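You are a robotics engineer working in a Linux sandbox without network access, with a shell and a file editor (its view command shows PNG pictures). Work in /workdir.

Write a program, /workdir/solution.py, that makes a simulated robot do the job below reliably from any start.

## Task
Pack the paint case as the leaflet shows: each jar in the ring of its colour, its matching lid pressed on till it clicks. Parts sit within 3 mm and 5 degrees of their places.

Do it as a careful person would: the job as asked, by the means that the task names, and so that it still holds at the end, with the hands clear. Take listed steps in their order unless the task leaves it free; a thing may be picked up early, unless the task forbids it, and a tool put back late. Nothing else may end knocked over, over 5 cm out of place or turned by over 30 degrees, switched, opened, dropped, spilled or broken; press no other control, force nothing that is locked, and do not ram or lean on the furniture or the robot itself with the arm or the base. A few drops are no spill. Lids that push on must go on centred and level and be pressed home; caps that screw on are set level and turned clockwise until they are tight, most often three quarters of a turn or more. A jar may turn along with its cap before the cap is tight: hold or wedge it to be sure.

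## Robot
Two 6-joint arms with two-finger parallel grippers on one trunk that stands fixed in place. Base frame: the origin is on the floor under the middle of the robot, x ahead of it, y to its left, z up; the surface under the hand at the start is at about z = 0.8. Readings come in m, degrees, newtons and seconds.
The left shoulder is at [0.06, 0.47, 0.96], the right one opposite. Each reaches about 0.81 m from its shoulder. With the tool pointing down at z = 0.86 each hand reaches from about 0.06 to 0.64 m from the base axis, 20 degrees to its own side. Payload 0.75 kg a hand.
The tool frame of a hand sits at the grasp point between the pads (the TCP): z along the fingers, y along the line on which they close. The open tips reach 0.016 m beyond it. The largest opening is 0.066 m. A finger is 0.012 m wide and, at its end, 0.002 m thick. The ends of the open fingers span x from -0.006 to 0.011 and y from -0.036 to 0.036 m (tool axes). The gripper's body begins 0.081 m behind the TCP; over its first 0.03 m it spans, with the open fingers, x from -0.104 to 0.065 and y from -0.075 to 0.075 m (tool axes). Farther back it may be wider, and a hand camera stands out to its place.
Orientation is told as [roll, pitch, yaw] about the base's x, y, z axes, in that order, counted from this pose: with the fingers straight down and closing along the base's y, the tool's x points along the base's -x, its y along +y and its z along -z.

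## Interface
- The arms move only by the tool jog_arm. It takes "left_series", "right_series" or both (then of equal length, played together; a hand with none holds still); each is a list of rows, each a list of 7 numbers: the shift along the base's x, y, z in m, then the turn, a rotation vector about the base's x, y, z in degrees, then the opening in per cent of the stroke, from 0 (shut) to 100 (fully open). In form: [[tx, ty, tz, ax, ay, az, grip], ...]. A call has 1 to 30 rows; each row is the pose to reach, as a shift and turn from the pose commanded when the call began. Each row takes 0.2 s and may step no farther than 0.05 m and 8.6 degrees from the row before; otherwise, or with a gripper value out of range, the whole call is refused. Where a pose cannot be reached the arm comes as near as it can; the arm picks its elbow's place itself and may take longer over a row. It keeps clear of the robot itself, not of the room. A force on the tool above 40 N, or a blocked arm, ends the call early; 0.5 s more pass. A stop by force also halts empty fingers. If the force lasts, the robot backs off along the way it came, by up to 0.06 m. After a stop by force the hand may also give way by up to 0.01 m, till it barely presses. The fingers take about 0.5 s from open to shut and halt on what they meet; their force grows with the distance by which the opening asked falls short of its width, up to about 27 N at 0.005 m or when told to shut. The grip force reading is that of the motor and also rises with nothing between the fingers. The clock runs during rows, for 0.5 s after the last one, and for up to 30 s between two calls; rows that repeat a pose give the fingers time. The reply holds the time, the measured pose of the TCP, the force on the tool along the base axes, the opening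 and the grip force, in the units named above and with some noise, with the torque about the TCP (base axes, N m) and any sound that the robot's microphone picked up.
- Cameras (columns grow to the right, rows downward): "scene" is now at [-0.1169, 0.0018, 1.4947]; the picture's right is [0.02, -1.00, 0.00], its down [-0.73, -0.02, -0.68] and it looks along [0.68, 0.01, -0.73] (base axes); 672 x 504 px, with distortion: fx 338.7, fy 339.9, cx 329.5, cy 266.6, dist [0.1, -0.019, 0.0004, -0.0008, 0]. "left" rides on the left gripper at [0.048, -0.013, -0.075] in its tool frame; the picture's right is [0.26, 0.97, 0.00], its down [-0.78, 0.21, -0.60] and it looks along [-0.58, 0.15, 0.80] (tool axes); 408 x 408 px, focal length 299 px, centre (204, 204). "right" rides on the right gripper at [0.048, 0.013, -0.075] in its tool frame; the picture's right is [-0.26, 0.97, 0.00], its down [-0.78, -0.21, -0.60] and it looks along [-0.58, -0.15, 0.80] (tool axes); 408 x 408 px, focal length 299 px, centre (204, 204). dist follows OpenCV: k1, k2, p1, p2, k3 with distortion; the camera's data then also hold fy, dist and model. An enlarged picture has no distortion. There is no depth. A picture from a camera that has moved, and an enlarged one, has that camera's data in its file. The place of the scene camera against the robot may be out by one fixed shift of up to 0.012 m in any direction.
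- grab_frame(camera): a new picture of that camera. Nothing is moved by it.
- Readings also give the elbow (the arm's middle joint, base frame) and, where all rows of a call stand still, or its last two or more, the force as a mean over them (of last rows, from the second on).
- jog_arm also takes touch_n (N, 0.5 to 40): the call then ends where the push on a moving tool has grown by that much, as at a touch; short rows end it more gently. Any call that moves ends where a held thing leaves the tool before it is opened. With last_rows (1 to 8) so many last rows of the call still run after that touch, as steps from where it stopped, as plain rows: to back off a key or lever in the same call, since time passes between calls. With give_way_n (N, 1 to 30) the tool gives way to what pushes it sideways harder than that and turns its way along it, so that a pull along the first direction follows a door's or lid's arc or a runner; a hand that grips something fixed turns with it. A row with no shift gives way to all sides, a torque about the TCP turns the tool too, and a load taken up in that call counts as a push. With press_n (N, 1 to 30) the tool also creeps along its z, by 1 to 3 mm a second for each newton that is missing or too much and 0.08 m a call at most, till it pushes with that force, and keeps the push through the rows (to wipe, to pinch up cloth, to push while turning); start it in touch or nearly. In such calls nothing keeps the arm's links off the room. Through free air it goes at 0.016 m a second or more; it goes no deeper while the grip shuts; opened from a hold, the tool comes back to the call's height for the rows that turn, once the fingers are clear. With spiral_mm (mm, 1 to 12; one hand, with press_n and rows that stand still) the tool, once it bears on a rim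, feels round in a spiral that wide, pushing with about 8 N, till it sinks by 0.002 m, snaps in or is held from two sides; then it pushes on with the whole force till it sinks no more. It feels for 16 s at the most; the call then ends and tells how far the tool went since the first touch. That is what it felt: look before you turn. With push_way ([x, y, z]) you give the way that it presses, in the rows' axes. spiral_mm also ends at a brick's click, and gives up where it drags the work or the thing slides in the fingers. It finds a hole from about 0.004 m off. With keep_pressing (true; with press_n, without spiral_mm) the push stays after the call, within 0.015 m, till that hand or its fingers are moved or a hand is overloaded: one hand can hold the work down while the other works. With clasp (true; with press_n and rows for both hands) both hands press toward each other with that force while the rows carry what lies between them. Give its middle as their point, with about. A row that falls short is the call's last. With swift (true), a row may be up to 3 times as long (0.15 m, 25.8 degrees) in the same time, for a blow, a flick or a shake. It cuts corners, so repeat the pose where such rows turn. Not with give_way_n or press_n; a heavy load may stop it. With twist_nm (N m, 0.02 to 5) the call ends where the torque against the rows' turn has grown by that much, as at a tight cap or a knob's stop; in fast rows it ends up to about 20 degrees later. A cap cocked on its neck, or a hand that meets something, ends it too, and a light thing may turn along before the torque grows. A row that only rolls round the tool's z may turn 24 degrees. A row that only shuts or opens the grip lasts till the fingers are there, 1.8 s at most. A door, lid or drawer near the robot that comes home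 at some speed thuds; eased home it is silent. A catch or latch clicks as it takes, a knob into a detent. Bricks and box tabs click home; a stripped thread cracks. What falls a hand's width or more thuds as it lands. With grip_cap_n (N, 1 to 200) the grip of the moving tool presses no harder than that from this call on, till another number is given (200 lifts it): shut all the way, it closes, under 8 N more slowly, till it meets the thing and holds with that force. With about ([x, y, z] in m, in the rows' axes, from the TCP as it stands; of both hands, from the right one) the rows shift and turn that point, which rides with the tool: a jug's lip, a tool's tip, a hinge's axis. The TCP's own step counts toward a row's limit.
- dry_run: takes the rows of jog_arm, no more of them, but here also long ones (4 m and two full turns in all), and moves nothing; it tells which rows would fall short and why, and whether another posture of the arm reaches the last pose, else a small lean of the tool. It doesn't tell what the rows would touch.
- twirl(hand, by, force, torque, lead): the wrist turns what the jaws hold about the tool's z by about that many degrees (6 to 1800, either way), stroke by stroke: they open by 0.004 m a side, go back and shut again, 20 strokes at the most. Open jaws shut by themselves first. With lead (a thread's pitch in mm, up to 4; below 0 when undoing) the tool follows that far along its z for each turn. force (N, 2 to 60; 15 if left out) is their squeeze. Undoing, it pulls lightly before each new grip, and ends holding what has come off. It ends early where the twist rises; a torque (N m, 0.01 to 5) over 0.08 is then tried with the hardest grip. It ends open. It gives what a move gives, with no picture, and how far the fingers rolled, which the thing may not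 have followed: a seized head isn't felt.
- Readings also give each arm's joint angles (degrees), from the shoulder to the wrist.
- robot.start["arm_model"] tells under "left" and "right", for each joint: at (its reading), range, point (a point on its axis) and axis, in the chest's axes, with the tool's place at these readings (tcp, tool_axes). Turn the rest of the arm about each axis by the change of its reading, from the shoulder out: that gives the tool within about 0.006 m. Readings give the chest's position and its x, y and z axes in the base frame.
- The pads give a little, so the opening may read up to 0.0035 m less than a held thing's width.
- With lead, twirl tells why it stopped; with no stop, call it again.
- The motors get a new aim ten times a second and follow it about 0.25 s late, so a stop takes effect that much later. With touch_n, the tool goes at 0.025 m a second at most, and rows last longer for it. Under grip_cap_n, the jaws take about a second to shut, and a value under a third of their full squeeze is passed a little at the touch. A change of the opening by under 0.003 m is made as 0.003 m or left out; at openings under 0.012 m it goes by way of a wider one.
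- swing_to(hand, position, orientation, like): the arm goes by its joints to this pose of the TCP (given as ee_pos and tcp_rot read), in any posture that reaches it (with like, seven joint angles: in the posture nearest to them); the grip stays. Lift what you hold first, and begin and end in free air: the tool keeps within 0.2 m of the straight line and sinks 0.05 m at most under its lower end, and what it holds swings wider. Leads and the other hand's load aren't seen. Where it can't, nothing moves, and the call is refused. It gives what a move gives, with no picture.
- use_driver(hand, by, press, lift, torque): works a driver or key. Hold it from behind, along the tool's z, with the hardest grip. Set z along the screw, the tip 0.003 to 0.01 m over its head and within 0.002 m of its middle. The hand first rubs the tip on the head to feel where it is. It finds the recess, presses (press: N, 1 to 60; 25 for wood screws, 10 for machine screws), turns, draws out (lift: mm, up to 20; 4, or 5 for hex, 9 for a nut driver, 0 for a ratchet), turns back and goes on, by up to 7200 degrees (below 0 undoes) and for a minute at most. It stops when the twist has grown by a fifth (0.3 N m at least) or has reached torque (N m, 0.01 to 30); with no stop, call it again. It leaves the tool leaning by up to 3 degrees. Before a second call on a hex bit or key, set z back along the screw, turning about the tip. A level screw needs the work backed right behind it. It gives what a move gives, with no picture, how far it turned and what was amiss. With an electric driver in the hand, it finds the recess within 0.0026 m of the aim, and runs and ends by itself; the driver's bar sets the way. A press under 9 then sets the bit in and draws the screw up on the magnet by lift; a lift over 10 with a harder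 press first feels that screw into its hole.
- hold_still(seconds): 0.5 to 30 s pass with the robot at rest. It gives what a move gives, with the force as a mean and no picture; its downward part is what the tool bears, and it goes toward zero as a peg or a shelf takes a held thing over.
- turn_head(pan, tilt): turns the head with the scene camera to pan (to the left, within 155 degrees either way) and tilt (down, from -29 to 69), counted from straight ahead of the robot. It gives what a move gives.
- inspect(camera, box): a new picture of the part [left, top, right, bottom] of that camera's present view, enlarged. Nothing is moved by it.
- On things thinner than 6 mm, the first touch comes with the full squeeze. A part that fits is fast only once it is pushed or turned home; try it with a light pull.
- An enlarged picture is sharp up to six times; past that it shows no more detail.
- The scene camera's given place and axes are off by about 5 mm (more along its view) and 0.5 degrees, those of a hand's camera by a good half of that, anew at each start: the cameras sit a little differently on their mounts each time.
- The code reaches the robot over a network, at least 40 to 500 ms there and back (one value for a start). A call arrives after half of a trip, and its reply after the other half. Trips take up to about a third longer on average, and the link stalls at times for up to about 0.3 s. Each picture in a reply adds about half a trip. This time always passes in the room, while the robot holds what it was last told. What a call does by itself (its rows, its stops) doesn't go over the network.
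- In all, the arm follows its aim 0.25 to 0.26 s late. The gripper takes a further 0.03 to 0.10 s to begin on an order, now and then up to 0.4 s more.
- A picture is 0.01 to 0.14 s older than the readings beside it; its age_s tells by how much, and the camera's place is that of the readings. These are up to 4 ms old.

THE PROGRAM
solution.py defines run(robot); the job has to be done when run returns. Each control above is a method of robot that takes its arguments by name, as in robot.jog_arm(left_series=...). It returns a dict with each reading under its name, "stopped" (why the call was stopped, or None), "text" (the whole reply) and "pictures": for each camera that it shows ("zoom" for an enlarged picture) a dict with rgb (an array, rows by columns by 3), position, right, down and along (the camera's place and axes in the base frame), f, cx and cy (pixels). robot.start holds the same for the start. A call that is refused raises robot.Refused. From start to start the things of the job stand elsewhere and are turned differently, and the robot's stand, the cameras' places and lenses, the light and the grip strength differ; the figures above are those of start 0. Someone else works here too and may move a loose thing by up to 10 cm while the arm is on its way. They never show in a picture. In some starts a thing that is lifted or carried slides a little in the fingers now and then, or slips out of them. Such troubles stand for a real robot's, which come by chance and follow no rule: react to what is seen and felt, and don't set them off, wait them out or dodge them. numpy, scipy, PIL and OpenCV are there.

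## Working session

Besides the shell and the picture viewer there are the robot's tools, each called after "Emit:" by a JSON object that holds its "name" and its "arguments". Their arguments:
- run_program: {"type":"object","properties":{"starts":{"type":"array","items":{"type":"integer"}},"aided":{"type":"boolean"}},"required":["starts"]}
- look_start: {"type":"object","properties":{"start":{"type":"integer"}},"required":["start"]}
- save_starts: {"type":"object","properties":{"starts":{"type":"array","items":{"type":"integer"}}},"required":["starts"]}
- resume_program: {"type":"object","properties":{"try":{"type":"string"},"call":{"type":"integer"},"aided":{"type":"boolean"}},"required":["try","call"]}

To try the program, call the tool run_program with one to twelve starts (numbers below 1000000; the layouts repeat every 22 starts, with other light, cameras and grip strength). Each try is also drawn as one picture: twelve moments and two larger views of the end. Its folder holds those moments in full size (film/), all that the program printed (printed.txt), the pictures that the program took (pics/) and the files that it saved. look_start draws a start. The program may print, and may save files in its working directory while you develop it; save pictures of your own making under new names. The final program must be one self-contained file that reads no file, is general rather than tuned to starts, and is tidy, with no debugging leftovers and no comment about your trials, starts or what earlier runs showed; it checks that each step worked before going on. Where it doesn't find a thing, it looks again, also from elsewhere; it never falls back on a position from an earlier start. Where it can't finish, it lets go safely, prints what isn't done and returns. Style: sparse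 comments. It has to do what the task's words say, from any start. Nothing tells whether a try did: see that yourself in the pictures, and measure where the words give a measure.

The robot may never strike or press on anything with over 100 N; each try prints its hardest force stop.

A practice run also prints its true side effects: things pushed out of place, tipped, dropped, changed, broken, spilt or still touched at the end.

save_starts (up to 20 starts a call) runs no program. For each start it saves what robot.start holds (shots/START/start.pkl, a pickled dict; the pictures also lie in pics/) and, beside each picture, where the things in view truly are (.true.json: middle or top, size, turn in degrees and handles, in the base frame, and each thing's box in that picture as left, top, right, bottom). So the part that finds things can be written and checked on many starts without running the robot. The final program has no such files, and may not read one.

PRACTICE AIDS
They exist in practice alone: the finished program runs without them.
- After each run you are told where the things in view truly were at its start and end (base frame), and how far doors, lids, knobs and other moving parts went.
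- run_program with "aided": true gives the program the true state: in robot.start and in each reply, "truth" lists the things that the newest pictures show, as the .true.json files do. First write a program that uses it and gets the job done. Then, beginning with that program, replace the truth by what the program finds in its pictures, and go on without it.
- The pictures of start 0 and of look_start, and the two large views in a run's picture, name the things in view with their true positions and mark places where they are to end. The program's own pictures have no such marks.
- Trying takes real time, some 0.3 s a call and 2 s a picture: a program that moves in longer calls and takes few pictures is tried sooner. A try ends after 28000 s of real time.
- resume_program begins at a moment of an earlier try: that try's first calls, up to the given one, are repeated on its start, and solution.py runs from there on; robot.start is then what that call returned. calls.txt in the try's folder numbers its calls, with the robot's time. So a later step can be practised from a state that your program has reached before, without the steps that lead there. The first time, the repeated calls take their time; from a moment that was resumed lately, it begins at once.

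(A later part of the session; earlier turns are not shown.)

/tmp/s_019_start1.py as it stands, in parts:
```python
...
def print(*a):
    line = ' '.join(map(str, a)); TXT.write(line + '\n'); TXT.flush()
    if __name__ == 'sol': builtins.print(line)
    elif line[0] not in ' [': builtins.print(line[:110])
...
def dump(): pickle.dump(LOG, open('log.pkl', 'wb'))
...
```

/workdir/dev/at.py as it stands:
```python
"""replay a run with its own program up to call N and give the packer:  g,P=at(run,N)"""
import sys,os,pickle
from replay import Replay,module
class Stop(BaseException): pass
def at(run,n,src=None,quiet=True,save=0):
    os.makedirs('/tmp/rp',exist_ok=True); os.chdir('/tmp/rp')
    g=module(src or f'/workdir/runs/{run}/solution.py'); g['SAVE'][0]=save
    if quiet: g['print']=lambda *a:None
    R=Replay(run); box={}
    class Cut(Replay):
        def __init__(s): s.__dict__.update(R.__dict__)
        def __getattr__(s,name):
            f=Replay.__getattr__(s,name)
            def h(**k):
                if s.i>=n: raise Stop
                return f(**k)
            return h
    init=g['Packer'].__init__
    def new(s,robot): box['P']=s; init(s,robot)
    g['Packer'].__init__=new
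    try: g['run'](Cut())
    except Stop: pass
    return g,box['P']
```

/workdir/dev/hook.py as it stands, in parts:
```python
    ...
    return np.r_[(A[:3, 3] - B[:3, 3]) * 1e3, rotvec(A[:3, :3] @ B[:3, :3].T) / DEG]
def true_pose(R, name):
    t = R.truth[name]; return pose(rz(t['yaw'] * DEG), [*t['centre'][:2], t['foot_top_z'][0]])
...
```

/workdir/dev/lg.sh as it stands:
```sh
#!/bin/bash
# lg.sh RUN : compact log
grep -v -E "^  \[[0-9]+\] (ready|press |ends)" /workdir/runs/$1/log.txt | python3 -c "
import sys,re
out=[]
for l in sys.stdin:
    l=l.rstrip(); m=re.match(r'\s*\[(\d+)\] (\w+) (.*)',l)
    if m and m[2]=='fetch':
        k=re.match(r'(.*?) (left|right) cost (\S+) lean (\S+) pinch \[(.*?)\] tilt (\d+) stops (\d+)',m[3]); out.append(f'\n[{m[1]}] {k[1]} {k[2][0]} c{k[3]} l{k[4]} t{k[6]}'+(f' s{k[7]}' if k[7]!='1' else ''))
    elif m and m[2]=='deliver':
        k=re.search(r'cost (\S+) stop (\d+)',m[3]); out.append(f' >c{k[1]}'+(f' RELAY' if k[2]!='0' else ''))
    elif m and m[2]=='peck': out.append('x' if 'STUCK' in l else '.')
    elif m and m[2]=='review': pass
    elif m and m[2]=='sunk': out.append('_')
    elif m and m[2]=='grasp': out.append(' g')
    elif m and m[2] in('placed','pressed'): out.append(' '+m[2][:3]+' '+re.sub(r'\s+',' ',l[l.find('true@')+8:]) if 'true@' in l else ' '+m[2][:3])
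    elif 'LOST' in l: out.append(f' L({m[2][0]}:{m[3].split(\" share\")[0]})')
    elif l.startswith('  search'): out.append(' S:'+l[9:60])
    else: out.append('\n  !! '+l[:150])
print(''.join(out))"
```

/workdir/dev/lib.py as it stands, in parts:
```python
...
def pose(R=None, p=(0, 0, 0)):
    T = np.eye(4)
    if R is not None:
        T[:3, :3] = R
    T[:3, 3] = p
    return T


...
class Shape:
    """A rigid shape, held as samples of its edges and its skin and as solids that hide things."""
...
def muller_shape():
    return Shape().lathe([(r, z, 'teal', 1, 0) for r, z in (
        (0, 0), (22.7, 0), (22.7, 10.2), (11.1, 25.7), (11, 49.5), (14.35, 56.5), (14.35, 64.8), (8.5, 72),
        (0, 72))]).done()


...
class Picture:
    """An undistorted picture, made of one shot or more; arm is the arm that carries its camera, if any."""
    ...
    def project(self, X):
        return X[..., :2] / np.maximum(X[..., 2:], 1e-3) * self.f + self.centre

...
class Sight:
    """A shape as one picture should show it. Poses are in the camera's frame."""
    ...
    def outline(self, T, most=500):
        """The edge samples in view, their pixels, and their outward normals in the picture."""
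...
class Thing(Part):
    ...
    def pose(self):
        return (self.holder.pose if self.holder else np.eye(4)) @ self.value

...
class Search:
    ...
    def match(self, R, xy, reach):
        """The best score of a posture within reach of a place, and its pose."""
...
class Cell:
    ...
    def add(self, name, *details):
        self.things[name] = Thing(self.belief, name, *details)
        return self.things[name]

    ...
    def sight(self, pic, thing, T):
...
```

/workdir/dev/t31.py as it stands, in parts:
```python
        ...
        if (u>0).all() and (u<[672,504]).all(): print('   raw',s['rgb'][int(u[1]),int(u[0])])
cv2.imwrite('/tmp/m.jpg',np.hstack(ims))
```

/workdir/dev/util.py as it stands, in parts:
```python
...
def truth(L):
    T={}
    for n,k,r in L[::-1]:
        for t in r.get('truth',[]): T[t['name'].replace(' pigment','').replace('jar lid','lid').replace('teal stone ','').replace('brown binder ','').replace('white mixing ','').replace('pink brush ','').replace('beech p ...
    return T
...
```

```bash
cd /workdir; free -m; nproc; ls -la runs/026_start312 | head -20; tail -5 runs/026_start312/printed.txt; tail -8 runs/026_start312/log.txt | cut -c1-200; tail -3 runs/026_start312/calls.txt | cut -c1-200; ls -la runs/026_start315 2>/dev/null | head; ls -la --time-style=full-iso runs/026_*/log.txt; dmesg 2>/dev/null | tail -5
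```

```text
               total        used        free      shared  buff/cache   available
Mem:            3984         307        3737          13         126        3676
Swap:              0           0           0
2
total 1476
drwxr-xr-x  4 agent agent    4096 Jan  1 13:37 .
drwxr-xr-x 79 agent agent    4096 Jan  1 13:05 ..
-rw-r--r--  1 agent agent    5472 Jan  1  1970 calls.txt
drwxr-xr-x  2 agent agent    4096 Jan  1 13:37 film
-rw-r--r--  1 agent agent 1362460 Jan  1  1970 film.png
-rw-r--r--  1 agent agent    5360 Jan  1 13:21 log.txt
drwxr-xr-x  2 agent agent   12288 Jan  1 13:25 pics
-rw-r--r--  1 agent agent       0 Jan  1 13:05 printed.txt
-rw-r--r--  1 agent agent  104157 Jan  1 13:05 solution.py
  [225] placed yellow jar [ 0.1   0.21 -0.76  0.17  0.04  0.  ] true@225 [-0.  0. -0.] tilt 0
[234] fetch red jar left cost 6.0 lean 8 pinch [ 0.  0. 27.] tilt 0 stops 17 t=681 clock=364
  [241] grasp red jar [-0.33  1.03 -0.81  0.1  -0.06 -0.06] lean 8 z 0.8070
  [244] deliver red jar cost 6.0 stop 15 w 34.7 [ 0.   -0.    1.    0.42  0.11  0.8 ]
  [254] sunk red jar [-195.42 -135.93   -9.37    0.02   -0.3     0.  ] true@254 [-195. -136.   -9.] tilt 0
[257] fetch red jar right cost 2.8 lean 32 pinch [ 0.  0. 31.] tilt 0 stops 1 t=823 clock=406
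  [266] grasp red jar [ 0.79 -0.27 -0.03  0.12 -0.18 -0.04] lean 32 z 0.8000
  [269] deliver red jar cost 1.1 stop 0 w 34.8 
270 454.4 s jog_arm
271 454.6 s grab_frame
272 477.3 s inspect
total 160
drwxr-xr-x  4 agent agent   4096 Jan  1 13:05 .
drwxr-xr-x 79 agent agent   4096 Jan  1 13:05 ..
drwxr-xr-x  2 agent agent  20480 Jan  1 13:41 .link
-rw-r--r--  1 agent agent   8851 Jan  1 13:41 log.txt
drwxr-xr-x  2 agent agent  12288 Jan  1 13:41 pics
-rw-r--r--  1 agent agent    333 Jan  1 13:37 printed.txt
-rw-r--r--  1 agent agent 104157 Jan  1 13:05 solution.py
-rw-r--r-- 1 agent agent 15237 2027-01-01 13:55:08.587143502 +0000 runs/026_start20/log.txt
-rw-r--r-- 1 agent agent 18016 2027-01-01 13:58:42.647152530 +0000 runs/026_start308/log.txt
-rw-r--r-- 1 agent agent 15126 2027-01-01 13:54:58.855143091 +0000 runs/026_start309/log.txt
-rw-r--r-- 1 agent agent 18084 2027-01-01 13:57:25.227149265 +0000 runs/026_start310/log.txt
-rw-r--r-- 1 agent agent 17547 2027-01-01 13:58:46.571152696 +0000 runs/026_start311/log.txt
-rw-r--r-- 1 agent agent  5360 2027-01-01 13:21:50.224245979 +0000 runs/026_start312/log.txt
-rw-r--r-- 1 agent agent 19784 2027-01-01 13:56:43.727147514 +0000 runs/026_start313/log.txt
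-rw-r--r-- 1 agent agent  8851 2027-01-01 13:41:07.463108024 +0000 runs/026_start315/log.txt
-rw-r--r-- 1 agent agent 14985 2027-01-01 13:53:23.675139077 +0000 runs/026_start316/log.txt
-rw-r--r-- 1 agent agent 16189 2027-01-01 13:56:50.959147819 +0000 runs/026_start317/log.txt
```

```bash
cd /workdir && for s in 308 309 313 310 312; do echo "== $s"; dev/lg.sh 026_start$s | cut -c1-190; done
```

```text
== 308
 S:r muller [(0.81, 19, (524, -436)), (0.81, 19, (524, S:l green jar [(0.61, 58, (579, 256)), (0.61, 58, (57 S:l white lid [(0.71, 20, (386, 498)), (0.71, 14, (38
[29] pale divider r c2.9 l32 t0 L(r:pale divider)
  !! the pale divider is not where it was S:s pale divider [(0.72, 0, (503, -271)), (0.45, 1, ( S:r pale divider [(0.51, 1, (501, -269)), (0.51, 1, (
[53] pale divider r c5.1 l40 t1 L(r:dark divider) g >c1.9x._ pla [-0.46 -0.33 0. ] tilt 0
[87] dark divider r c0.1 l0 t1 g >c0.0.x..._ pla  [-0.56 -1.21 -0. ] tilt 0
[126] muller r c0.7 l24 t18 g >c0.4._ pla  [-1.37 0.53 -0. ] tilt 0
[152] bottle r c0.1 l8 t0 g >c0.0x.__ pla  [ 1.12 -0.74 -0.1 ] tilt 0
[185] cup r c0.1 l8 t0 g >c0.0._ pla  [ 0.07 -0.71 0.5 ] tilt 0
[210] soap r c0.0 l0 t1 g >c0.4._ pla  [-0.63 -0.3 -0. ] tilt 0
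[241] muller r c0.4 l16 t0 g >c0.1x._____ pla  [-0.17 -1.35 -0. ] tilt 0
[284] red jar l c1.0 l24 t0 g
  !! the left arm was stopped: stopped in row 10 (left hand): the held thing left the tool; the commanded pose is now the measured one S:s red jar [(0.73, 0, (538, 462)), (0.73, 0, (536, 4 S
[306] red jar l c1.1 l24 t1 g >c0.7x._ pla  [ 0.66 -0.18 -0. ] tilt 0
[334] yellow jar l c0.5 l16 t0 g >c0.4._ pla  [ 0.35 -0.27 -0. ] tilt 0
[358] black jar l c0.4 l16 t1 g >c0.2._ pla  [ 0.38 -0.56 -0. ] tilt 0
[382] white jar l c0.3 l8 t1 g >c0.2._ pla  [-0.85 -1.47 -0. ] tilt 0
[405] blue jar l c0.1 l8 t0 g >c0.0._ pla  [-0.92 -0.76 -0. ] tilt 0
[438] green jar l c7.2 l70 t55 s181 g >c5.9 RELAY_
[459] green jar l c2.6 l40 t90 g >c0.7._ pla  [-0.34 0.25 -0. ] tilt 0
[485] red lid l c1.8 l24 t0 g >c0.7. pla  [-1.08 -0.66 1.7 ] tilt 0 pre  [-1.08 -0.68 -0.3 ] tilt 0
[524] yellow lid l c1.0 l16 t4 g >c0.5. pla  [-1.1 -0.28 -0.3 ] tilt 0
[549] black lid l c0.9 l16 t1 g >c0.2xx. pla pre
[598] white lid l c1.0 l16 t14 g >c0.1 L(s:white lid) L(s:white lid). pla  [-0.82 -0.27 -0.3 ] tilt 0
[623] blue lid l c0.3 l8 t0 g >c0.0. pla
[648] green lid l c0.2 l0 t0 g >c0.0. pla
  !! The case is packed.
  !! END calls 681 t=3214 clock=1266
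== 309
 S:s soap [(0.46, 3, (383, -240)), (0.38, 5, (368, -23 S:r muller [(0.72, 16, (508, -391)), (0.72, 16, (507, S:l green jar [(0.65, 15, (529, 271)), (0.64, 16, (52
[27] pale divider r c0.0 l0 t0 L(r:pale divider)
  !! the pale divider is not where it was S:s pale divider [(0.81, 0, (448, -222)), (0.81, 0, ( S:r pale divider [(0.58, 1, (447, -221)), (0.58, 1, (
[42] pale divider r c0.8 l8 t0 g >c0.5._ pla [ 0.26 -0.5 -0. ] tilt 0
[69] dark divider r c0.1 l0 t0 g >c0.0..._ pla  [ 0.33 -0.6 -0. ] tilt 0
[101] muller r c0.4 l16 t16 g >c0.2.___ pla  [ 1.9 -2.46 -0. ] tilt 0
[136] bottle r c0.1 l8 t0 g >c0.0.__ pla  [-0.11 -0.27 -0.1 ] tilt 0
[166] cup r c0.1 l8 t0 g >c0.0.___ pla  [ 0.64 -0.72 0.5 ] tilt 0
[199] soap r c0.0 l0 t1 g >c0.3._ pla  [-0.23 -0.45 -0. ] tilt 0
[230] red jar l c0.1 l8 t0 g >c0.0._ pla  [ 0.77 -0.15 -0. ] tilt 0
[255] white jar l c0.0 l0 t1 g >c0.0._ pla  [-0.5 -0.33 -0. ] tilt 0
[279] blue jar l c0.0 l0 t0 g >c0.0._ pla  [-0.96 0.53 -0. ] tilt 0
[303] green jar l c0.2 l16 t17 g >c0.1._ pla  [-0.17 1.54 0. ] tilt 0
[327] black jar l c0.0 l0 t1 g >c0.0._ pla  [ 0.18 0.66 -0. ] tilt 0
[351] yellow jar l c0.0 l0 t0 g >c0.0._ pla  [-0.43 0.72 0. ] tilt 0
[375] red lid l c0.4 l8 t0 g >c0.1. pla  [-0.25 -0.63 -0.3 ] tilt 0
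[400] white lid l c0.2 l0 t4 g >c0.0. pla  [-0.12 0.65 -0.3 ] tilt 0
[425] blue lid l c0.2 l0 t3 g >c0.0. pla
[450] green lid l c0.2 l0 t0 g >c0.0. pla pre
[489] black lid l c0.2 l0 t1 g >c0.0. pla pre
[529] yellow lid l c0.2 l0 t4 g >c0.0. pla  [ 0.63 -0.11 -0.3 ] tilt 0
  !! The case is packed.
  !! END calls 562 t=2977 clock=1028
== 313
 S:l red jar [(0.65, 16, (531, 548)), (0.65, 16, (531, S:l white lid [(0.66, 19, (321, 545)), (0.66, 19, (32 S:l black lid [(0.64, 18, (394, 550)), (0.63, 18, (39
[28] pale divider r c1.7 l32 t0 L(r:dark divider) g >c0.5._ pla [ 0.54 -0.22 -0. ] tilt 0
[57] dark divider r c0.2 l8 t1 g >c0.1....x.x....x......x.x.x..x._ pla  [ 0.29 -1.21 -0. ] tilt 0
[188] muller r c0.7 l24 t1 g >c0.3.__ pla  [ 2.82 -1.04 -0. ] tilt 0
[218] bottle r c0.3 l16 t1 g >c0.1._ pla  [ 1.12 -0.74 -0.1 ] tilt 0
[244] cup r c0.3 l16 t0 g >c0.1._____ pla  [ 1.17 -1.6 0.5 ] tilt 0
[285] soap r c0.0 l0 t1 g >c0.0._ pla  [ 0.36 -0.19 0. ] tilt 0
[316] red jar l c0.2 l16 t16 g >c0.1._ pla  [ 0.55 0.82 -0. ] tilt 0
[341] yellow jar l c0.1 l8 t0 L(l:green lid) g >c0.0._ pla  [ 0.35 -0.27 -0. ] tilt 0
[365] black jar l c0.1 l0 t1 g >c0.0._ pla  [ 0.28 0.44 -0. ] tilt 0
[389] blue jar l c0.0 l0 t0 g >c0.0._ pla  [ 0.07 -0.65 0. ] tilt 0 S:l green jar [(0.3, 0, (467, 323)), (0.29, 4, (472,  S:l green jar [(0.31, 1, (468, 325)), (0.3, 4, (473,  S:l green jar 
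  !! the green jar was not found S:s green jar [(0.59, 0, (469, 325)), (0.56, 2, (475,
[448] green jar l c0.0 l0 t1 g >c0.0._ pla  [0.65 0.35 0. ] tilt 0
[472] white jar l c0.0 l0 t0 g >c0.0._ pla  [ 0.04 -0.37 -0. ] tilt 0
[496] red lid l c0.8 l8 t1 g >c0.4. pla  [-0.42 -0.35 1.7 ] tilt 0 pre  [-0.43 -0.35 -0.3 ] tilt 0
[534] yellow lid l c0.4 l8 t4 g L(l:yellow lid) >c0.0. pla  [ 0.45 -0.64 1.7 ] tilt 0 pre  [ 0.45 -0.64 -0.3 ] tilt 0
[572] black lid l c0.8 l8 t18 g >c0.0. pla
[598] blue lid l c0.2 l0 t3 g >c0.0. pla
[622] white lid l c0.9 l16 t17 g >c0.1 L(s:white lid). pla  [ 0.7 0.12 -0.3 ] tilt 0
[647] green lid l c0.2 l0 t1 g >c0.0. pla pre
  !! The case is packed.
  !! END calls 695 t=3067 clock=1110
== 310
 S:r cup [(0.62, 89, (256, -322)), (0.62, 89, (256, -3 S:l white jar [(0.6, 1, (367, 327)), (0.59, 1, (367,  S:l white lid [(0.76, 27, (289, 439)), (0.76, 27, (28
[29] pale divider r c0.1 l0 t1 g >c0.0._ pla [-0.43 0.68 -0. ] tilt 0
[57] dark divider r c0.1 l0 t2 g >c0.0 L(s:dark divider).x L(s:dark divider).. L(s:dark divider).. L(s:dark divider)........._ pla  [-0.45 -0.3 -0. ] tilt 0
[148] muller r c0.0 l0 t1 g >c0.0._ pla  [-0.42 -0.62 -0. ] tilt 0
[173] bottle r c0.0 l0 t1 g >c0.0.__ pla  [ 1.72 -0.38 -0.1 ] tilt 0
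[203] bottle r c0.0 l0 t0 g >c0.0._ pla  [-0.63 1.2 -0.1 ] tilt 0
[237] cup r c4.0 l70 t90 s46 g >c2.6._ pla  [-1.8 -2.2 0.5] tilt 0
[266] soap r c0.0 l0 t2 g >c0.0.__ pla  [-0.24 0.99 -0. ] tilt 0
[303] cup r c0.0 l0 t0 g >c0.0._ pla  [-0.21 0.15 0.5 ] tilt 0
[328] yellow jar l c0.1 l8 t0 L(l:green jar) L(l:green jar) g >c0.1._ pla  [-0.19 -0.28 -0. ] tilt 0
[352] white jar l c0.0 l0 t1 g >c0.0._ pla  [-0.25 -0.36 -0. ] tilt 0
[376] blue jar l c0.0 l0 t1 g >c0.0._ pla  [ 0.05 -0.42 -0. ] tilt 0
[400] green jar l c0.0 l0 t0 g >c0.0._ pla  [-0.99 -0.69 -0. ] tilt 0
[424] black jar l c0.2 l8 t1 g >c0.1
  !! the left arm was stopped: stopped in row 6 (left hand): the held thing left the tool; the commanded pose is now the measured one S:s black jar [(0.65, 89, (440, 305)), (0.65, 89, (43 S:
[446] black jar l c4.0 l56 t89 g >c2.0x._ pla  [ 1.08 -0.15 -0. ] tilt 0
[475] red jar l c0.6 l16 t1 g >c0.5._ pla  [-0.14 -0.21 -0. ] tilt 0
[499] yellow lid l c0.5 l8 t5 g >c0.1x. pla  [-0.52 -0.94 1.7 ] tilt 0 pre  [-1.5 -1.14 -0.3 ] tilt 0
[542] white lid l c0.5 l8 t26 g >c0.0. pla  [-0.66 -0.86 -0.3 ] tilt 0
[567] blue lid l c0.2 l0 t4 g >c0.0. pla
[592] green lid l c0.2 l0 t2 g >c0.0. pla
[617] black lid l c0.5 l8 t1 g >c0.3. pla
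[641] red lid l c1.1 l16 t4 g >c0.5. pla  [-1.62 -0.07 -0.3 ] tilt 0
  !! The case is packed.
  !! END calls 673 t=3136 clock=1219
== 312
 S:l white lid [(0.72, 41, (449, 398)), (0.72, 22, (44
[24] pale divider r c0.1 l0 t0 g >c0.0._ pla [ 0. 0. -0.] tilt 0
[53] dark divider r c0.4 l0 t1 g >c0.0.x..._ pla [-0.09 0.35 -0. ] tilt 0
[92] muller r c0.3 l16 t1 g >c0.1._ pla  [1.01 1. 0. ] tilt 0
[118] bottle r c0.1 l8 t1 g >c0.0._ pla  [ 1.01 0. -0.1 ] tilt 0
[144] cup r c0.0 l0 t0 g >c0.0._ pla  [ 0. -0. 0.5] tilt 0
[170] soap r c0.0 l0 t2 g >c0.0._ pla  [ 1. 0. -0.] tilt 0
[201] yellow jar l c2.3 l40 t0 g >c1.0._ pla  [-0. 0. -0.] tilt 0
[234] red jar l c6.0 l8 t0 s17 g >c6.0 RELAY_
[257] red jar r c2.8 l32 t0 g >c1.1
```

```bash
cd /workdir && cat runs/026_start315/printed.txt | cut -c1-200; for s in 309 313 308 20 311 316 317 310; do echo "== $s"; grep -E "(sunk|placed|review) muller" runs/026_start$s/log.txt | cut -c1-150; done; cat dev/replay.py
```

```text
the right arm was stopped: stopped in row 9 (right hand): the held thing left the tool; the commanded pose is 
the right arm was stopped: stopped in row 6 (right hand): the held thing left the tool; the commanded pose is 
the left arm was stopped: stopped in row 10 (left hand): the held thing left the tool; the commanded pose is n
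== 309
  [125] sunk muller [-1.47  1.62  1.31  0.22  0.5   0.  ] true@125 [ 0.69  0.46 -0.  ] tilt 0
  [129] sunk muller [ 1.13 -0.23  1.24  0.13  0.2   0.  ] true@129 [ 2.82 -1.4  -0.  ] tilt 0
  [133] sunk muller [-0.25 -0.59  1.26 -0.06  0.1   0.  ] true@133 [ 1.9  -2.46 -0.  ] tilt 1
  [136] placed muller [ 0.68 -0.93 -0.06 -0.41 -0.05  0.  ] true@136 [ 1.9  -2.46 -0.  ] tilt 0
  [230] review muller [ 1.52 -0.95  0.22 -0.53 -0.11  0.  ] true@230 [ 1.9  -2.46 -0.  ] tilt 0
  [562] review muller [ 1.91 -1.91  1.13 -0.48 -0.06  0.  ] true@562 [ 1.9  -2.46 -0.  ] tilt 0
== 313
  [211] sunk muller [-1.53  2.21  1.01  0.47  0.58  0.  ] true@211 [-0.48  1.63 -0.  ] tilt 0
  [215] sunk muller [ 0.87 -0.03  0.82  0.29  0.23  0.  ] true@215 [ 1.82 -1.14 -0.  ] tilt 0
  [218] placed muller [ 1.35 -0.06  0.1  -0.12 -0.22  0.  ] true@218 [ 2.82 -1.04 -0.  ] tilt 0
  [316] review muller [ 1.84  0.25  0.42 -0.38 -0.14  0.  ] true@316 [ 2.82 -1.04 -0.  ] tilt 0
  [695] review muller [ 1.97  0.16  0.63 -0.46 -0.21  0.  ] true@695 [ 2.82 -1.04  0.  ] tilt 0
== 308
  [149] sunk muller [-0.7   0.7  -0.79  0.28  0.37  0.  ] true@149 [-1.37  0.53 -0.  ] tilt 1
  [152] placed muller [-1.1   0.79 -0.03  0.11  0.04  0.  ] true@152 [-1.37  0.53 -0.  ] tilt 0
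  [241] review muller [-0.99  1.57  0.55 -0.22 -0.15  0.  ] true@241 [-1.37  0.53  0.  ] tilt 0
  [268] sunk muller [-1.13  1.38  0.8  -0.14  0.44  0.  ] true@268 [-0.38  0.64  0.  ] tilt 0
  [271] sunk muller [0.9  0.96 1.03 0.31 0.18 0.  ] true@271 [ 1.82 -1.14  0.  ] tilt 1
  [275] sunk muller [ 0.22 -1.46  0.97  0.04  0.02  0.  ] true@275 [ 0.04 -3.34  0.  ] tilt 0
  [278] sunk muller [ 0.94 -1.75  1.   -0.01 -0.06  0.  ] true@278 [ 1.04 -3.24  0.  ] tilt 0
  [281] sunk muller [-0.45  0.3   0.76  0.05  0.16  0.  ] true@281 [-0.17 -1.35  0.  ] tilt 0
  [284] placed muller [-0.11 -0.02 -0.02 -0.3  -0.31  0.  ] true@284 [-0.17 -1.35 -0.  ] tilt 0
  [681] review muller [ 0.66 -0.7   0.98 -0.3  -0.12  0.  ] true@681 [-0.17 -1.35 -0.  ] tilt 0
== 20
  [103] sunk muller [-1.21  0.91  1.01  0.08  0.32  0.  ] true@103 [-1.39 -1.05  0.  ] tilt 1
  [107] sunk muller [ 0.47 -0.91  1.    0.11  0.11  0.  ] true@107 [ 0.58 -3.09  0.  ] tilt 1
  [111] sunk muller [-1.31  0.54  0.8   0.22  0.31  0.  ] true@111 [-1.39 -1.05  0.  ] tilt 1
  [114] placed muller [-0.73 -1.17 -0.03  0.41  0.06  0.  ] true@114 [-1.39 -1.05  0.  ] tilt 0
  [196] review muller [-0.46 -1.06  0.68 -0.34 -0.03  0.  ] true@196 [-1.39 -1.05  0.  ] tilt 0
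  [559] review muller [-0.18 -1.27  0.92 -0.48 -0.05  0.  ] true@559 [-1.39 -1.05 -0.  ] tilt 0
== 311
  [113] sunk muller [-2.5   0.01  0.99  0.31  0.9   0.  ] true@113 [-2.77 -1.05 -0.  ] tilt 1
  [116] sunk muller [1.43 1.93 2.77 0.57 0.07 0.  ] true@116 [1.33 1.81 2.  ] tilt 1
  [121] sunk muller [-0.99 -0.88  1.23  0.24  0.58  0.  ] true@121 [-0.77 -1.12  1.  ] tilt 2
  [125] sunk muller [-0.18 -0.65  1.3   0.3   0.4   0.  ] true@125 [ 0.23 -1.15  1.  ] tilt 2
  [128] placed muller [ 0.67 -1.96 -0.   -0.1  -0.19  0.  ] true@128 [ 1.16 -3.18 -0.  ] tilt 0
  [151] sunk muller [-0.83  0.17  0.42  0.03 -0.01  0.  ] true@151 [-1.73 -0.08 -0.  ] tilt 1
  [154] placed muller [-1.42 -0.49  0.04 -0.14 -0.17  0.  ] true@154 [-1.77 -1.08 -0.  ] tilt 0
  [261] review muller [-0.91 -0.62  0.56 -0.32 -0.27  0.  ] true@261 [-1.77 -1.08 -0.  ] tilt 0
  [691] review muller [-0.82 -1.15  1.17 -0.42 -0.34  0.  ] true@691 [-1.77 -1.08  0.  ] tilt 0
== 316
  [103] sunk muller [-1.97  1.    1.11  0.25  0.54  0.  ] true@103 [-0.99 -1.   -0.  ] tilt 0
  [106] sunk muller [2.   0.36 0.89 0.09 0.03 0.  ] true@106 [ 3.01 -1.   -0.  ] tilt 0
  [110] sunk muller [ 0.5  -1.64  0.74 -0.25  0.07  0.  ] true@110 [ 1.01 -3.   -0.  ] tilt 0
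  [114] sunk muller [-1.28 -0.04  0.81  0.15  0.26  0.  ] true@114 [-0.99 -2.   -0.  ] tilt 0
  [117] placed muller [-0.75 -0.67 -0.03  0.19  0.06  0.  ] true@117 [ 0.01 -2.   -0.  ] tilt 0
  [203] review muller [-0.55 -0.64  0.47 -0.4  -0.07  0.  ] true@203 [ 0.01 -2.   -0.  ] tilt 0
  [551] review muller [-0.43 -0.91  0.83 -0.59 -0.1   0.  ] true@551 [ 0.01 -2.   -0.  ] tilt 0
== 317
  [103] sunk muller [0.42 1.19 0.9  0.19 0.42 0.  ] true@103 [ 1.01  0.   -0.  ] tilt 1
  [107] sunk muller [ 0.64 -1.21  0.84 -0.11  0.01  0.  ] true@107 [ 0.01 -2.   -0.  ] tilt 1
  [111] sunk muller [-0.19 -0.09  1.05  0.07  0.14  0.  ] true@111 [ 0.01 -2.   -0.  ] tilt 1
  [114] placed muller [ 0.83 -1.49 -0.04  0.26  0.13  0.  ] true@114 [ 1.01 -2.   -0.  ] tilt 0
  [136] sunk muller [0.22 0.72 1.37 0.31 0.01 0.  ] true@136 [0.01 0.   1.  ] tilt 2
  [139] placed muller [-0.03  0.74 -0.01  0.35  0.13  0.  ] true@139 [ 0.01  1.   -0.  ] tilt 0
  [234] review muller [ 0.16  0.88  0.56 -0.11  0.03  0.  ] true@234 [ 0.01  1.   -0.  ] tilt 0
  [622] review muller [ 0.4   0.62  0.9  -0.35  0.09  0.  ] true@622 [0.01 1.   0.  ] tilt 0
== 310
  [170] sunk muller [ 0.15 -0.46  1.45 -0.05 -0.05  0.  ] true@170 [-0.23 -1.6  -0.  ] tilt 1
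  [173] placed muller [ 0.44 -0.56 -0.04  0.23  0.05  0.  ] true@173 [-0.42 -0.62 -0.  ] tilt 0
  [303] review muller [ 0.51 -0.31  0.48 -0.17 -0.12  0.  ] true@303 [-0.42 -0.62 -0.  ] tilt 0
  [673] review muller [ 0.55 -0.68  1.02 -0.4  -0.17  0.  ] true@673 [-0.42 -0.62 -0.  ] tilt 0
import sys,pickle,os
class Replay:
    class Refused(Exception): pass
    def __init__(s,run): s.L=pickle.load(open(f'/workdir/runs/{run}/log.pkl','rb')); s.start=s.L[0][2]; s.i=0
    def __getattr__(s,name):
        def f(**k):
            s.i+=1
            if s.i>=len(s.L) or s.L[s.i][0]!=name: print('DIVERGED at',s.i,name); raise SystemExit
            return s.L[s.i][2]
        return f
def module(path):
    g={'__name__':'sol'}; exec(compile(open(path).read(),path,'exec'),g); g['dump']=lambda:None; return g
if __name__=='__main__':
    os.makedirs('/tmp/rp',exist_ok=True); os.chdir('/tmp/rp'); os.system('rm -f ov_*')
    g=module(sys.argv[2] if len(sys.argv)>2 else f'/workdir/runs/{sys.argv[1]}/solution.py'); g['run'](Replay(sys.argv[1]))
```

```bash
cd /workdir && cat > dev/bias.py <<'E'
import re,glob,sys,numpy as np,collections
np.set_printoptions(precision=2,suppress=True,linewidth=170)
D=collections.defaultdict(list)
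for f in sorted(sum((glob.glob(f'/workdir/runs/{p}_*/log.txt') for p in sys.argv[1:]),[])):
    seen=set()
    for l in open(f):
        m=re.match(r'\s*\[(\d+)\] (sunk|placed|review) (.*?) \[(.*?)\] true@(\d+) \[(.*?)\] tilt (\d+)',l)
        if not m or int(m[1])-int(m[5])>3: continue
        b=np.array(m[4].split(),float); t=np.array(m[6].split(),float)
        if np.abs(t).max()>6: continue
        name=m[3] if ' ' not in m[3] or 'divider' in m[3] else m[3].split()[1]; what=m[2]
        if what=='review':
            what+='2' if name in seen else '1'; seen.add(name)
        D[name,what].append(np.r_[b[:3]-t,b[3:5],t[:2]])
for k in sorted(D):
    a=np.array(D[k]); print(k,len(a),'belief-true',a[:,:3].mean(0),'sd',a[:,:3].std(0),'tilt',a[:,3:5].mean(0),'true',a[:,5:].mean(0),a[:,5:].std(0))
E
python3 dev/bias.py 024 026; echo; python3 dev/bias.py 022 023 | grep muller; ls dev/*.py | tr '\n' ' '
```

```text
('bottle', 'placed') 22 belief-true [-0.49 -0.22  0.14] sd [0.48 0.49 0.04] tilt [-0.    0.03] true [ 0.79 -0.3 ] [0.92 0.87]
('bottle', 'review1') 18 belief-true [-0.1  -0.17  0.11] sd [0.4  0.51 0.06] tilt [-0.05  0.03] true [ 0.72 -0.19] [0.92 0.86]
('bottle', 'review2') 20 belief-true [ 0.26 -0.87  0.17] sd [0.65 1.07 0.09] tilt [-0.35 -0.05] true [0.34 0.14] [0.89 0.82]
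('bottle', 'sunk') 40 belief-true [-0.67 -0.04  0.62] sd [0.62 0.61 0.39] tilt [0.17 0.18] true [0.4  0.38] [1.05 0.99]
('cup', 'placed') 18 belief-true [ 0.04  0.2  -0.41] sd [0.46 0.53 0.02] tilt [ 0.05 -0.04] true [ 0.07 -0.48] [0.83 0.89]
('cup', 'review1') 17 belief-true [ 0.04  0.34 -0.15] sd [0.4  0.45 0.07] tilt [-0.18 -0.02] true [ 0.08 -0.51] [0.86 0.9 ]
('cup', 'review2') 19 belief-true [ 0.23  0.18 -0.01] sd [0.49 0.39 0.08] tilt [-0.19 -0.03] true [ 0.11 -0.47] [0.66 0.75]
('cup', 'sunk') 29 belief-true [-0.35  0.36  0.58] sd [0.76 0.6  0.77] tilt [0.12 0.13] true [ 0.29 -0.34] [1.11 1.08]
('dark divider', 'placed') 18 belief-true [-0.09 -0.08  0.38] sd [0.38 0.55 0.58] tilt [-0.57  0.17] true [-0.05 -0.29] [0.42 0.6 ]
('dark divider', 'review1') 8 belief-true [-0.27 -0.14 -0.06] sd [0.5  0.25 0.19] tilt [-0.22  0.25] true [ 0.   -0.21] [0.64 0.38]
('dark divider', 'review2') 12 belief-true [ 0.2  -0.52 -0.04] sd [0.57 0.43 0.15] tilt [-0.27  0.01] true [-0.53  0.06] [0.64 0.43]
('dark divider', 'sunk') 18 belief-true [-0.1   0.18  0.08] sd [0.49 0.61 0.76] tilt [0.09 0.15] true [ 0.01 -0.34] [0.44 0.66]
('jar', 'placed') 102 belief-true [-0.34 -0.18  0.22] sd [0.47 0.54 0.42] tilt [0.04 0.08] true [-0.07  0.01] [0.56 0.61]
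('jar', 'sunk') 102 belief-true [-0.12  0.02  0.07] sd [0.46 0.51 0.54] tilt [ 0.05 -0.05] true [-0.07  0.11] [0.48 0.63]
('lid', 'placed') 48 belief-true [-0.04 -0.12  0.93] sd [0.47 0.5  0.76] tilt [ 0.87 -0.33] true [-0.34 -0.21] [0.66 0.58]
('lid', 'review1') 16 belief-true [-0.19  0.35  0.7 ] sd [0.52 0.9  0.64] tilt [3.29 0.32] true [-0.36 -0.41] [0.67 0.53]
('lid', 'review2') 44 belief-true [ 0.23 -0.21  0.99] sd [0.46 0.78 0.87] tilt [ 2.92 -0.09] true [-0.47 -0.13] [0.59 0.52]
('muller', 'placed') 23 belief-true [-0.22  0.65 -0.02] sd [0.55 0.46 0.04] tilt [ 0.1  -0.02] true [ 0.48 -1.25] [1.18 1.09]
('muller', 'review1') 17 belief-true [0.1  0.78 0.5 ] sd [0.51 0.48 0.12] tilt [-0.28 -0.11] true [ 0.35 -0.86] [1.32 0.96]
('muller', 'review2') 15 belief-true [0.27 0.43 0.91] sd [0.56 0.49 0.18] tilt [-0.43 -0.1 ] true [ 0.47 -1.02] [1.29 0.74]
('muller', 'sunk') 49 belief-true [-0.48  1.33  0.83] sd [0.72 0.68 0.63] tilt [0.17 0.2 ] true [ 0.27 -1.02] [1.23 1.23]
('pale divider', 'placed') 18 belief-true [ 0.32 -0.07  0.29] sd [0.6  0.45 0.27] tilt [-0.01 -0.52] true [ 0.18 -0.04] [0.53 0.49]
('pale divider', 'review1') 8 belief-true [-0.1   0.41  0.1 ] sd [0.43 0.41 0.09] tilt [ 0.43 -0.19] true [ 0.42 -0.06] [0.42 0.44]
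('pale divider', 'review2') 12 belief-true [0.26 0.31 0.06] sd [0.57 0.52 0.12] tilt [ 1.22 -0.13] true [0.2 0.1] [0.29 0.43]
('pale divider', 'sunk') 18 belief-true [-0.16 -0.04  0.19] sd [0.52 0.48 0.34] tilt [0.09 0.11] true [ 0.18 -0.04] [0.53 0.49]
('soap', 'placed') 20 belief-true [ 0.06 -0.13  0.02] sd [0.41 0.41 0.04] tilt [ 0.06 -0.13] true [0.19 0.21] [0.68 0.68]
('soap', 'review1') 18 belief-true [ 0.22 -0.37  0.13] sd [0.37 0.43 0.13] tilt [ 0.25 -0.23] true [0.07 0.07] [0.53 0.55]
('soap', 'review2') 20 belief-true [ 0.33 -0.38  0.32] sd [0.27 0.43 0.24] tilt [ 0.58 -0.47] true [0.07 0.11] [0.48 0.48]
('soap', 'sunk') 35 belief-true [-0.35  0.05  0.16] sd [0.56 0.55 0.77] tilt [0.1  0.04] true [0.37 0.05] [0.94 0.83]

('muller', 'placed') 14 belief-true [-0.18  0.61  0.9 ] sd [0.7  0.59 1.02] tilt [ 0.4 -0. ] true [ 0.47 -1.27] [1.35 0.95]
('muller', 'review1') 10 belief-true [0.09 0.31 1.61] sd [0.56 0.45 0.23] tilt [ 0.06 -0.13] true [ 0.56 -0.79] [1.23 0.61]
('muller', 'review2') 14 belief-true [-0.07  0.11  1.67] sd [0.54 0.54 0.53] tilt [-0.19 -0.21] true [ 0.43 -0.86] [0.79 0.73]
('muller', 'sunk') 27 belief-true [-0.32  0.89  0.74] sd [0.81 0.67 1.61] tilt [0.28 0.24] true [-0.01 -0.47] [1.13 1.05]
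dev/at.py dev/base0.py dev/bias.py dev/dbg.py dev/drop.py dev/ds.py dev/ed.py dev/fr.py dev/hook.py dev/kin0.py dev/lib.py dev/meas1.py dev/meas2.py dev/meas3.py dev/meas4.py dev/meas5.py dev/mont.py dev/mos0.py dev/opt.py dev/rd.py dev/refine.py dev/replay.py dev/sh.py dev/slips.py dev/survey.py dev/t1.py dev/t10.py dev/t11.py dev/t12.py dev/t13.py dev/t14.py dev/t15.py dev/t16.py dev/t17.py dev/t18.py dev/t2.py dev/t20.py dev/t21.py dev/t22.py dev/t23.py dev/t24.py dev/t25.py dev/t26.py dev/t27.py dev/t28.py dev/t29.py dev/t3.py dev/t30.py dev/t31.py dev/t32.py dev/t33.py dev/t4.py dev/t5.py dev/t6.py dev/t7.py dev/t8.py dev/t9.py dev/tb.py dev/td.py dev/tr.py dev/unused.py dev/util.py dev/x1.py dev/x2.py dev/x3.py 
```

```bash
cd /workdir && cat > dev/t34.py <<'E'
"""collect muller sightings (picture crop + believed pose + screens) from a replay"""
import sys,pickle; from at import *
import at as A, numpy as np
m=A.module; OUT=[]
name=sys.argv[1]
def mod(src):
    g=m(src); old=g['Cell'].observe
    def obs(s,pic,*th):
        v=old(s,pic,*th); t=s.things[name]
        if t in th and v[th.index(t)]:
            eye=s.eye(pic)[0]; T=g['inv'](eye)@t.pose; sight=s.sight(pic,t,T)
            uv=pic.project(g['carry'](T,t.shape.cloud)); lo=np.clip(uv.min(0)-25,0,pic.size).astype(int); hi=np.clip(uv.max(0)+25,0,pic.size).astype(int)
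            if (hi-lo).min()>30:
                S=[(dict(sh.__dict__),P,sl) for sh,P,sl in sight.screens]
                for d,_,_ in S:
                    for k in ('creases','patches','cloud'): d[k]=None
                R=s.robot; tr=None
                if name in R.truth and t.holder is s.case:
                    tr=g['inv'](eye)@s.case.pose@g['pose'](None,g['carry'](g['inv'](g['true_pose'](R,'case')),np.array(R.truth[name]['centre']))*[1,1,0]+[0,0,.009])
                OUT.append(dict(run=run,n=R.n,cam=pic.arm.name if pic.arm else 'scene',rgb=pic.rgb[lo[1]:hi[1],lo[0]:hi[0]].astype('f2'),f=pic.f,centre=pic.centre-lo,T=T,eye=eye,screens=S,holder='hand' if t.holder in s.arms else 'case' if t.holder else 'table',true=tr))
        return v
    g['Cell'].observe=obs; return g
A.module=mod
for run in sys.argv[2:]:
    OUT.clear(); L=[l for l in open(f'/workdir/runs/{run}/log.txt') if 'fetch' in l and 'jar' in l]
    A.at(run,int(L[0].split(']')[0][1:]))
    pickle.dump(OUT,open(f'/tmp/sight_{name}_{run}.pkl','wb')); print(run,len(OUT),flush=True)
E
cd dev; (time python3 t34.py muller 026_start309 026_start20 026_start311 026_start317) 2>&1 | tail -7 & python3 t34.py muller 026_start313 026_start316 026_start308 2>&1 | tail -4; wait
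```

```text
026_start313 11
026_start316 11
026_start308 20
026_start20 11
026_start311 19
026_start317 19

real	4m44.688s
user	4m57.671s
sys	0m1.832s
```

```bash
cd /workdir/dev && ls /tmp/sight_*; cat > t35.py <<'E'
import sys,pickle,glob,numpy as np,cv2,lib
from lib import *
def load(name):
    out=[]
    for f in sorted(glob.glob(f'/tmp/sight_{name}_*.pkl')):
        for o in pickle.load(open(f,'rb')):
            p=Picture.__new__(Picture); p.rgb=o['rgb'].astype('f4'); p.f=o['f']; p.centre=o['centre']; p.size=np.array(p.rgb.shape[1::-1]); p.arm=None
            p.hsv=cv2.cvtColor(p.rgb,cv2.COLOR_RGB2HSV); light=np.sqrt(p.rgb+.03); p.dx=cv2.Sobel(light,cv2.CV_32F,1,0,scale=1/8); p.dy=cv2.Sobel(light,cv2.CV_32F,0,1,scale=1/8)
            S=[]
            for d,P,sl in o['screens']:
                s=Shape(); s.__dict__.update(d); S.append((s,P,sl))
            o['pic']=p; o['screens']=S; out.append(o)
    return out
def show(os_,shape,path='/tmp/m.jpg',n=4,size=440):
    tiles=[]
    for o in os_:
        p=o['pic']; k=size/p.size.max(); im=cv2.resize((np.clip(p.rgb,0,1)**.6*255).astype('u1'),None,fx=k,fy=k,interpolation=cv2.INTER_CUBIC)
        for u in Sight(p,shape,o['eye'][2,:3],o['screens']).outline(o['T'],1500)[1]: cv2.circle(im,tuple(((u*k-.5)*16).astype(int)),16,(255,0,0),-1,cv2.LINE_AA,4)
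        t=np.zeros((size+2,size+2,3),'u1'); t[:im.shape[0],:im.shape[1]]=im; cv2.putText(t,f"{o['run'][9:]} {o['n']} {o['cam']} {o['holder']}",(4,16),0,.5,(255,255,0)); tiles.append(t)
    tiles+=[0*tiles[0]]*(-len(tiles)%n)
    cv2.imwrite(path,np.vstack([np.hstack(tiles[i:i+n]) for i in range(0,len(tiles),n)])[...,::-1])
if __name__=='__main__':
    O=load('muller'); show([o for o in O if '316' in o['run']][:12],muller_shape())
E
python3 t35.py
```

```text
/tmp/sight_muller_026_start20.pkl
/tmp/sight_muller_026_start308.pkl
/tmp/sight_muller_026_start309.pkl
/tmp/sight_muller_026_start311.pkl
/tmp/sight_muller_026_start313.pkl
/tmp/sight_muller_026_start316.pkl
/tmp/sight_muller_026_start317.pkl
```

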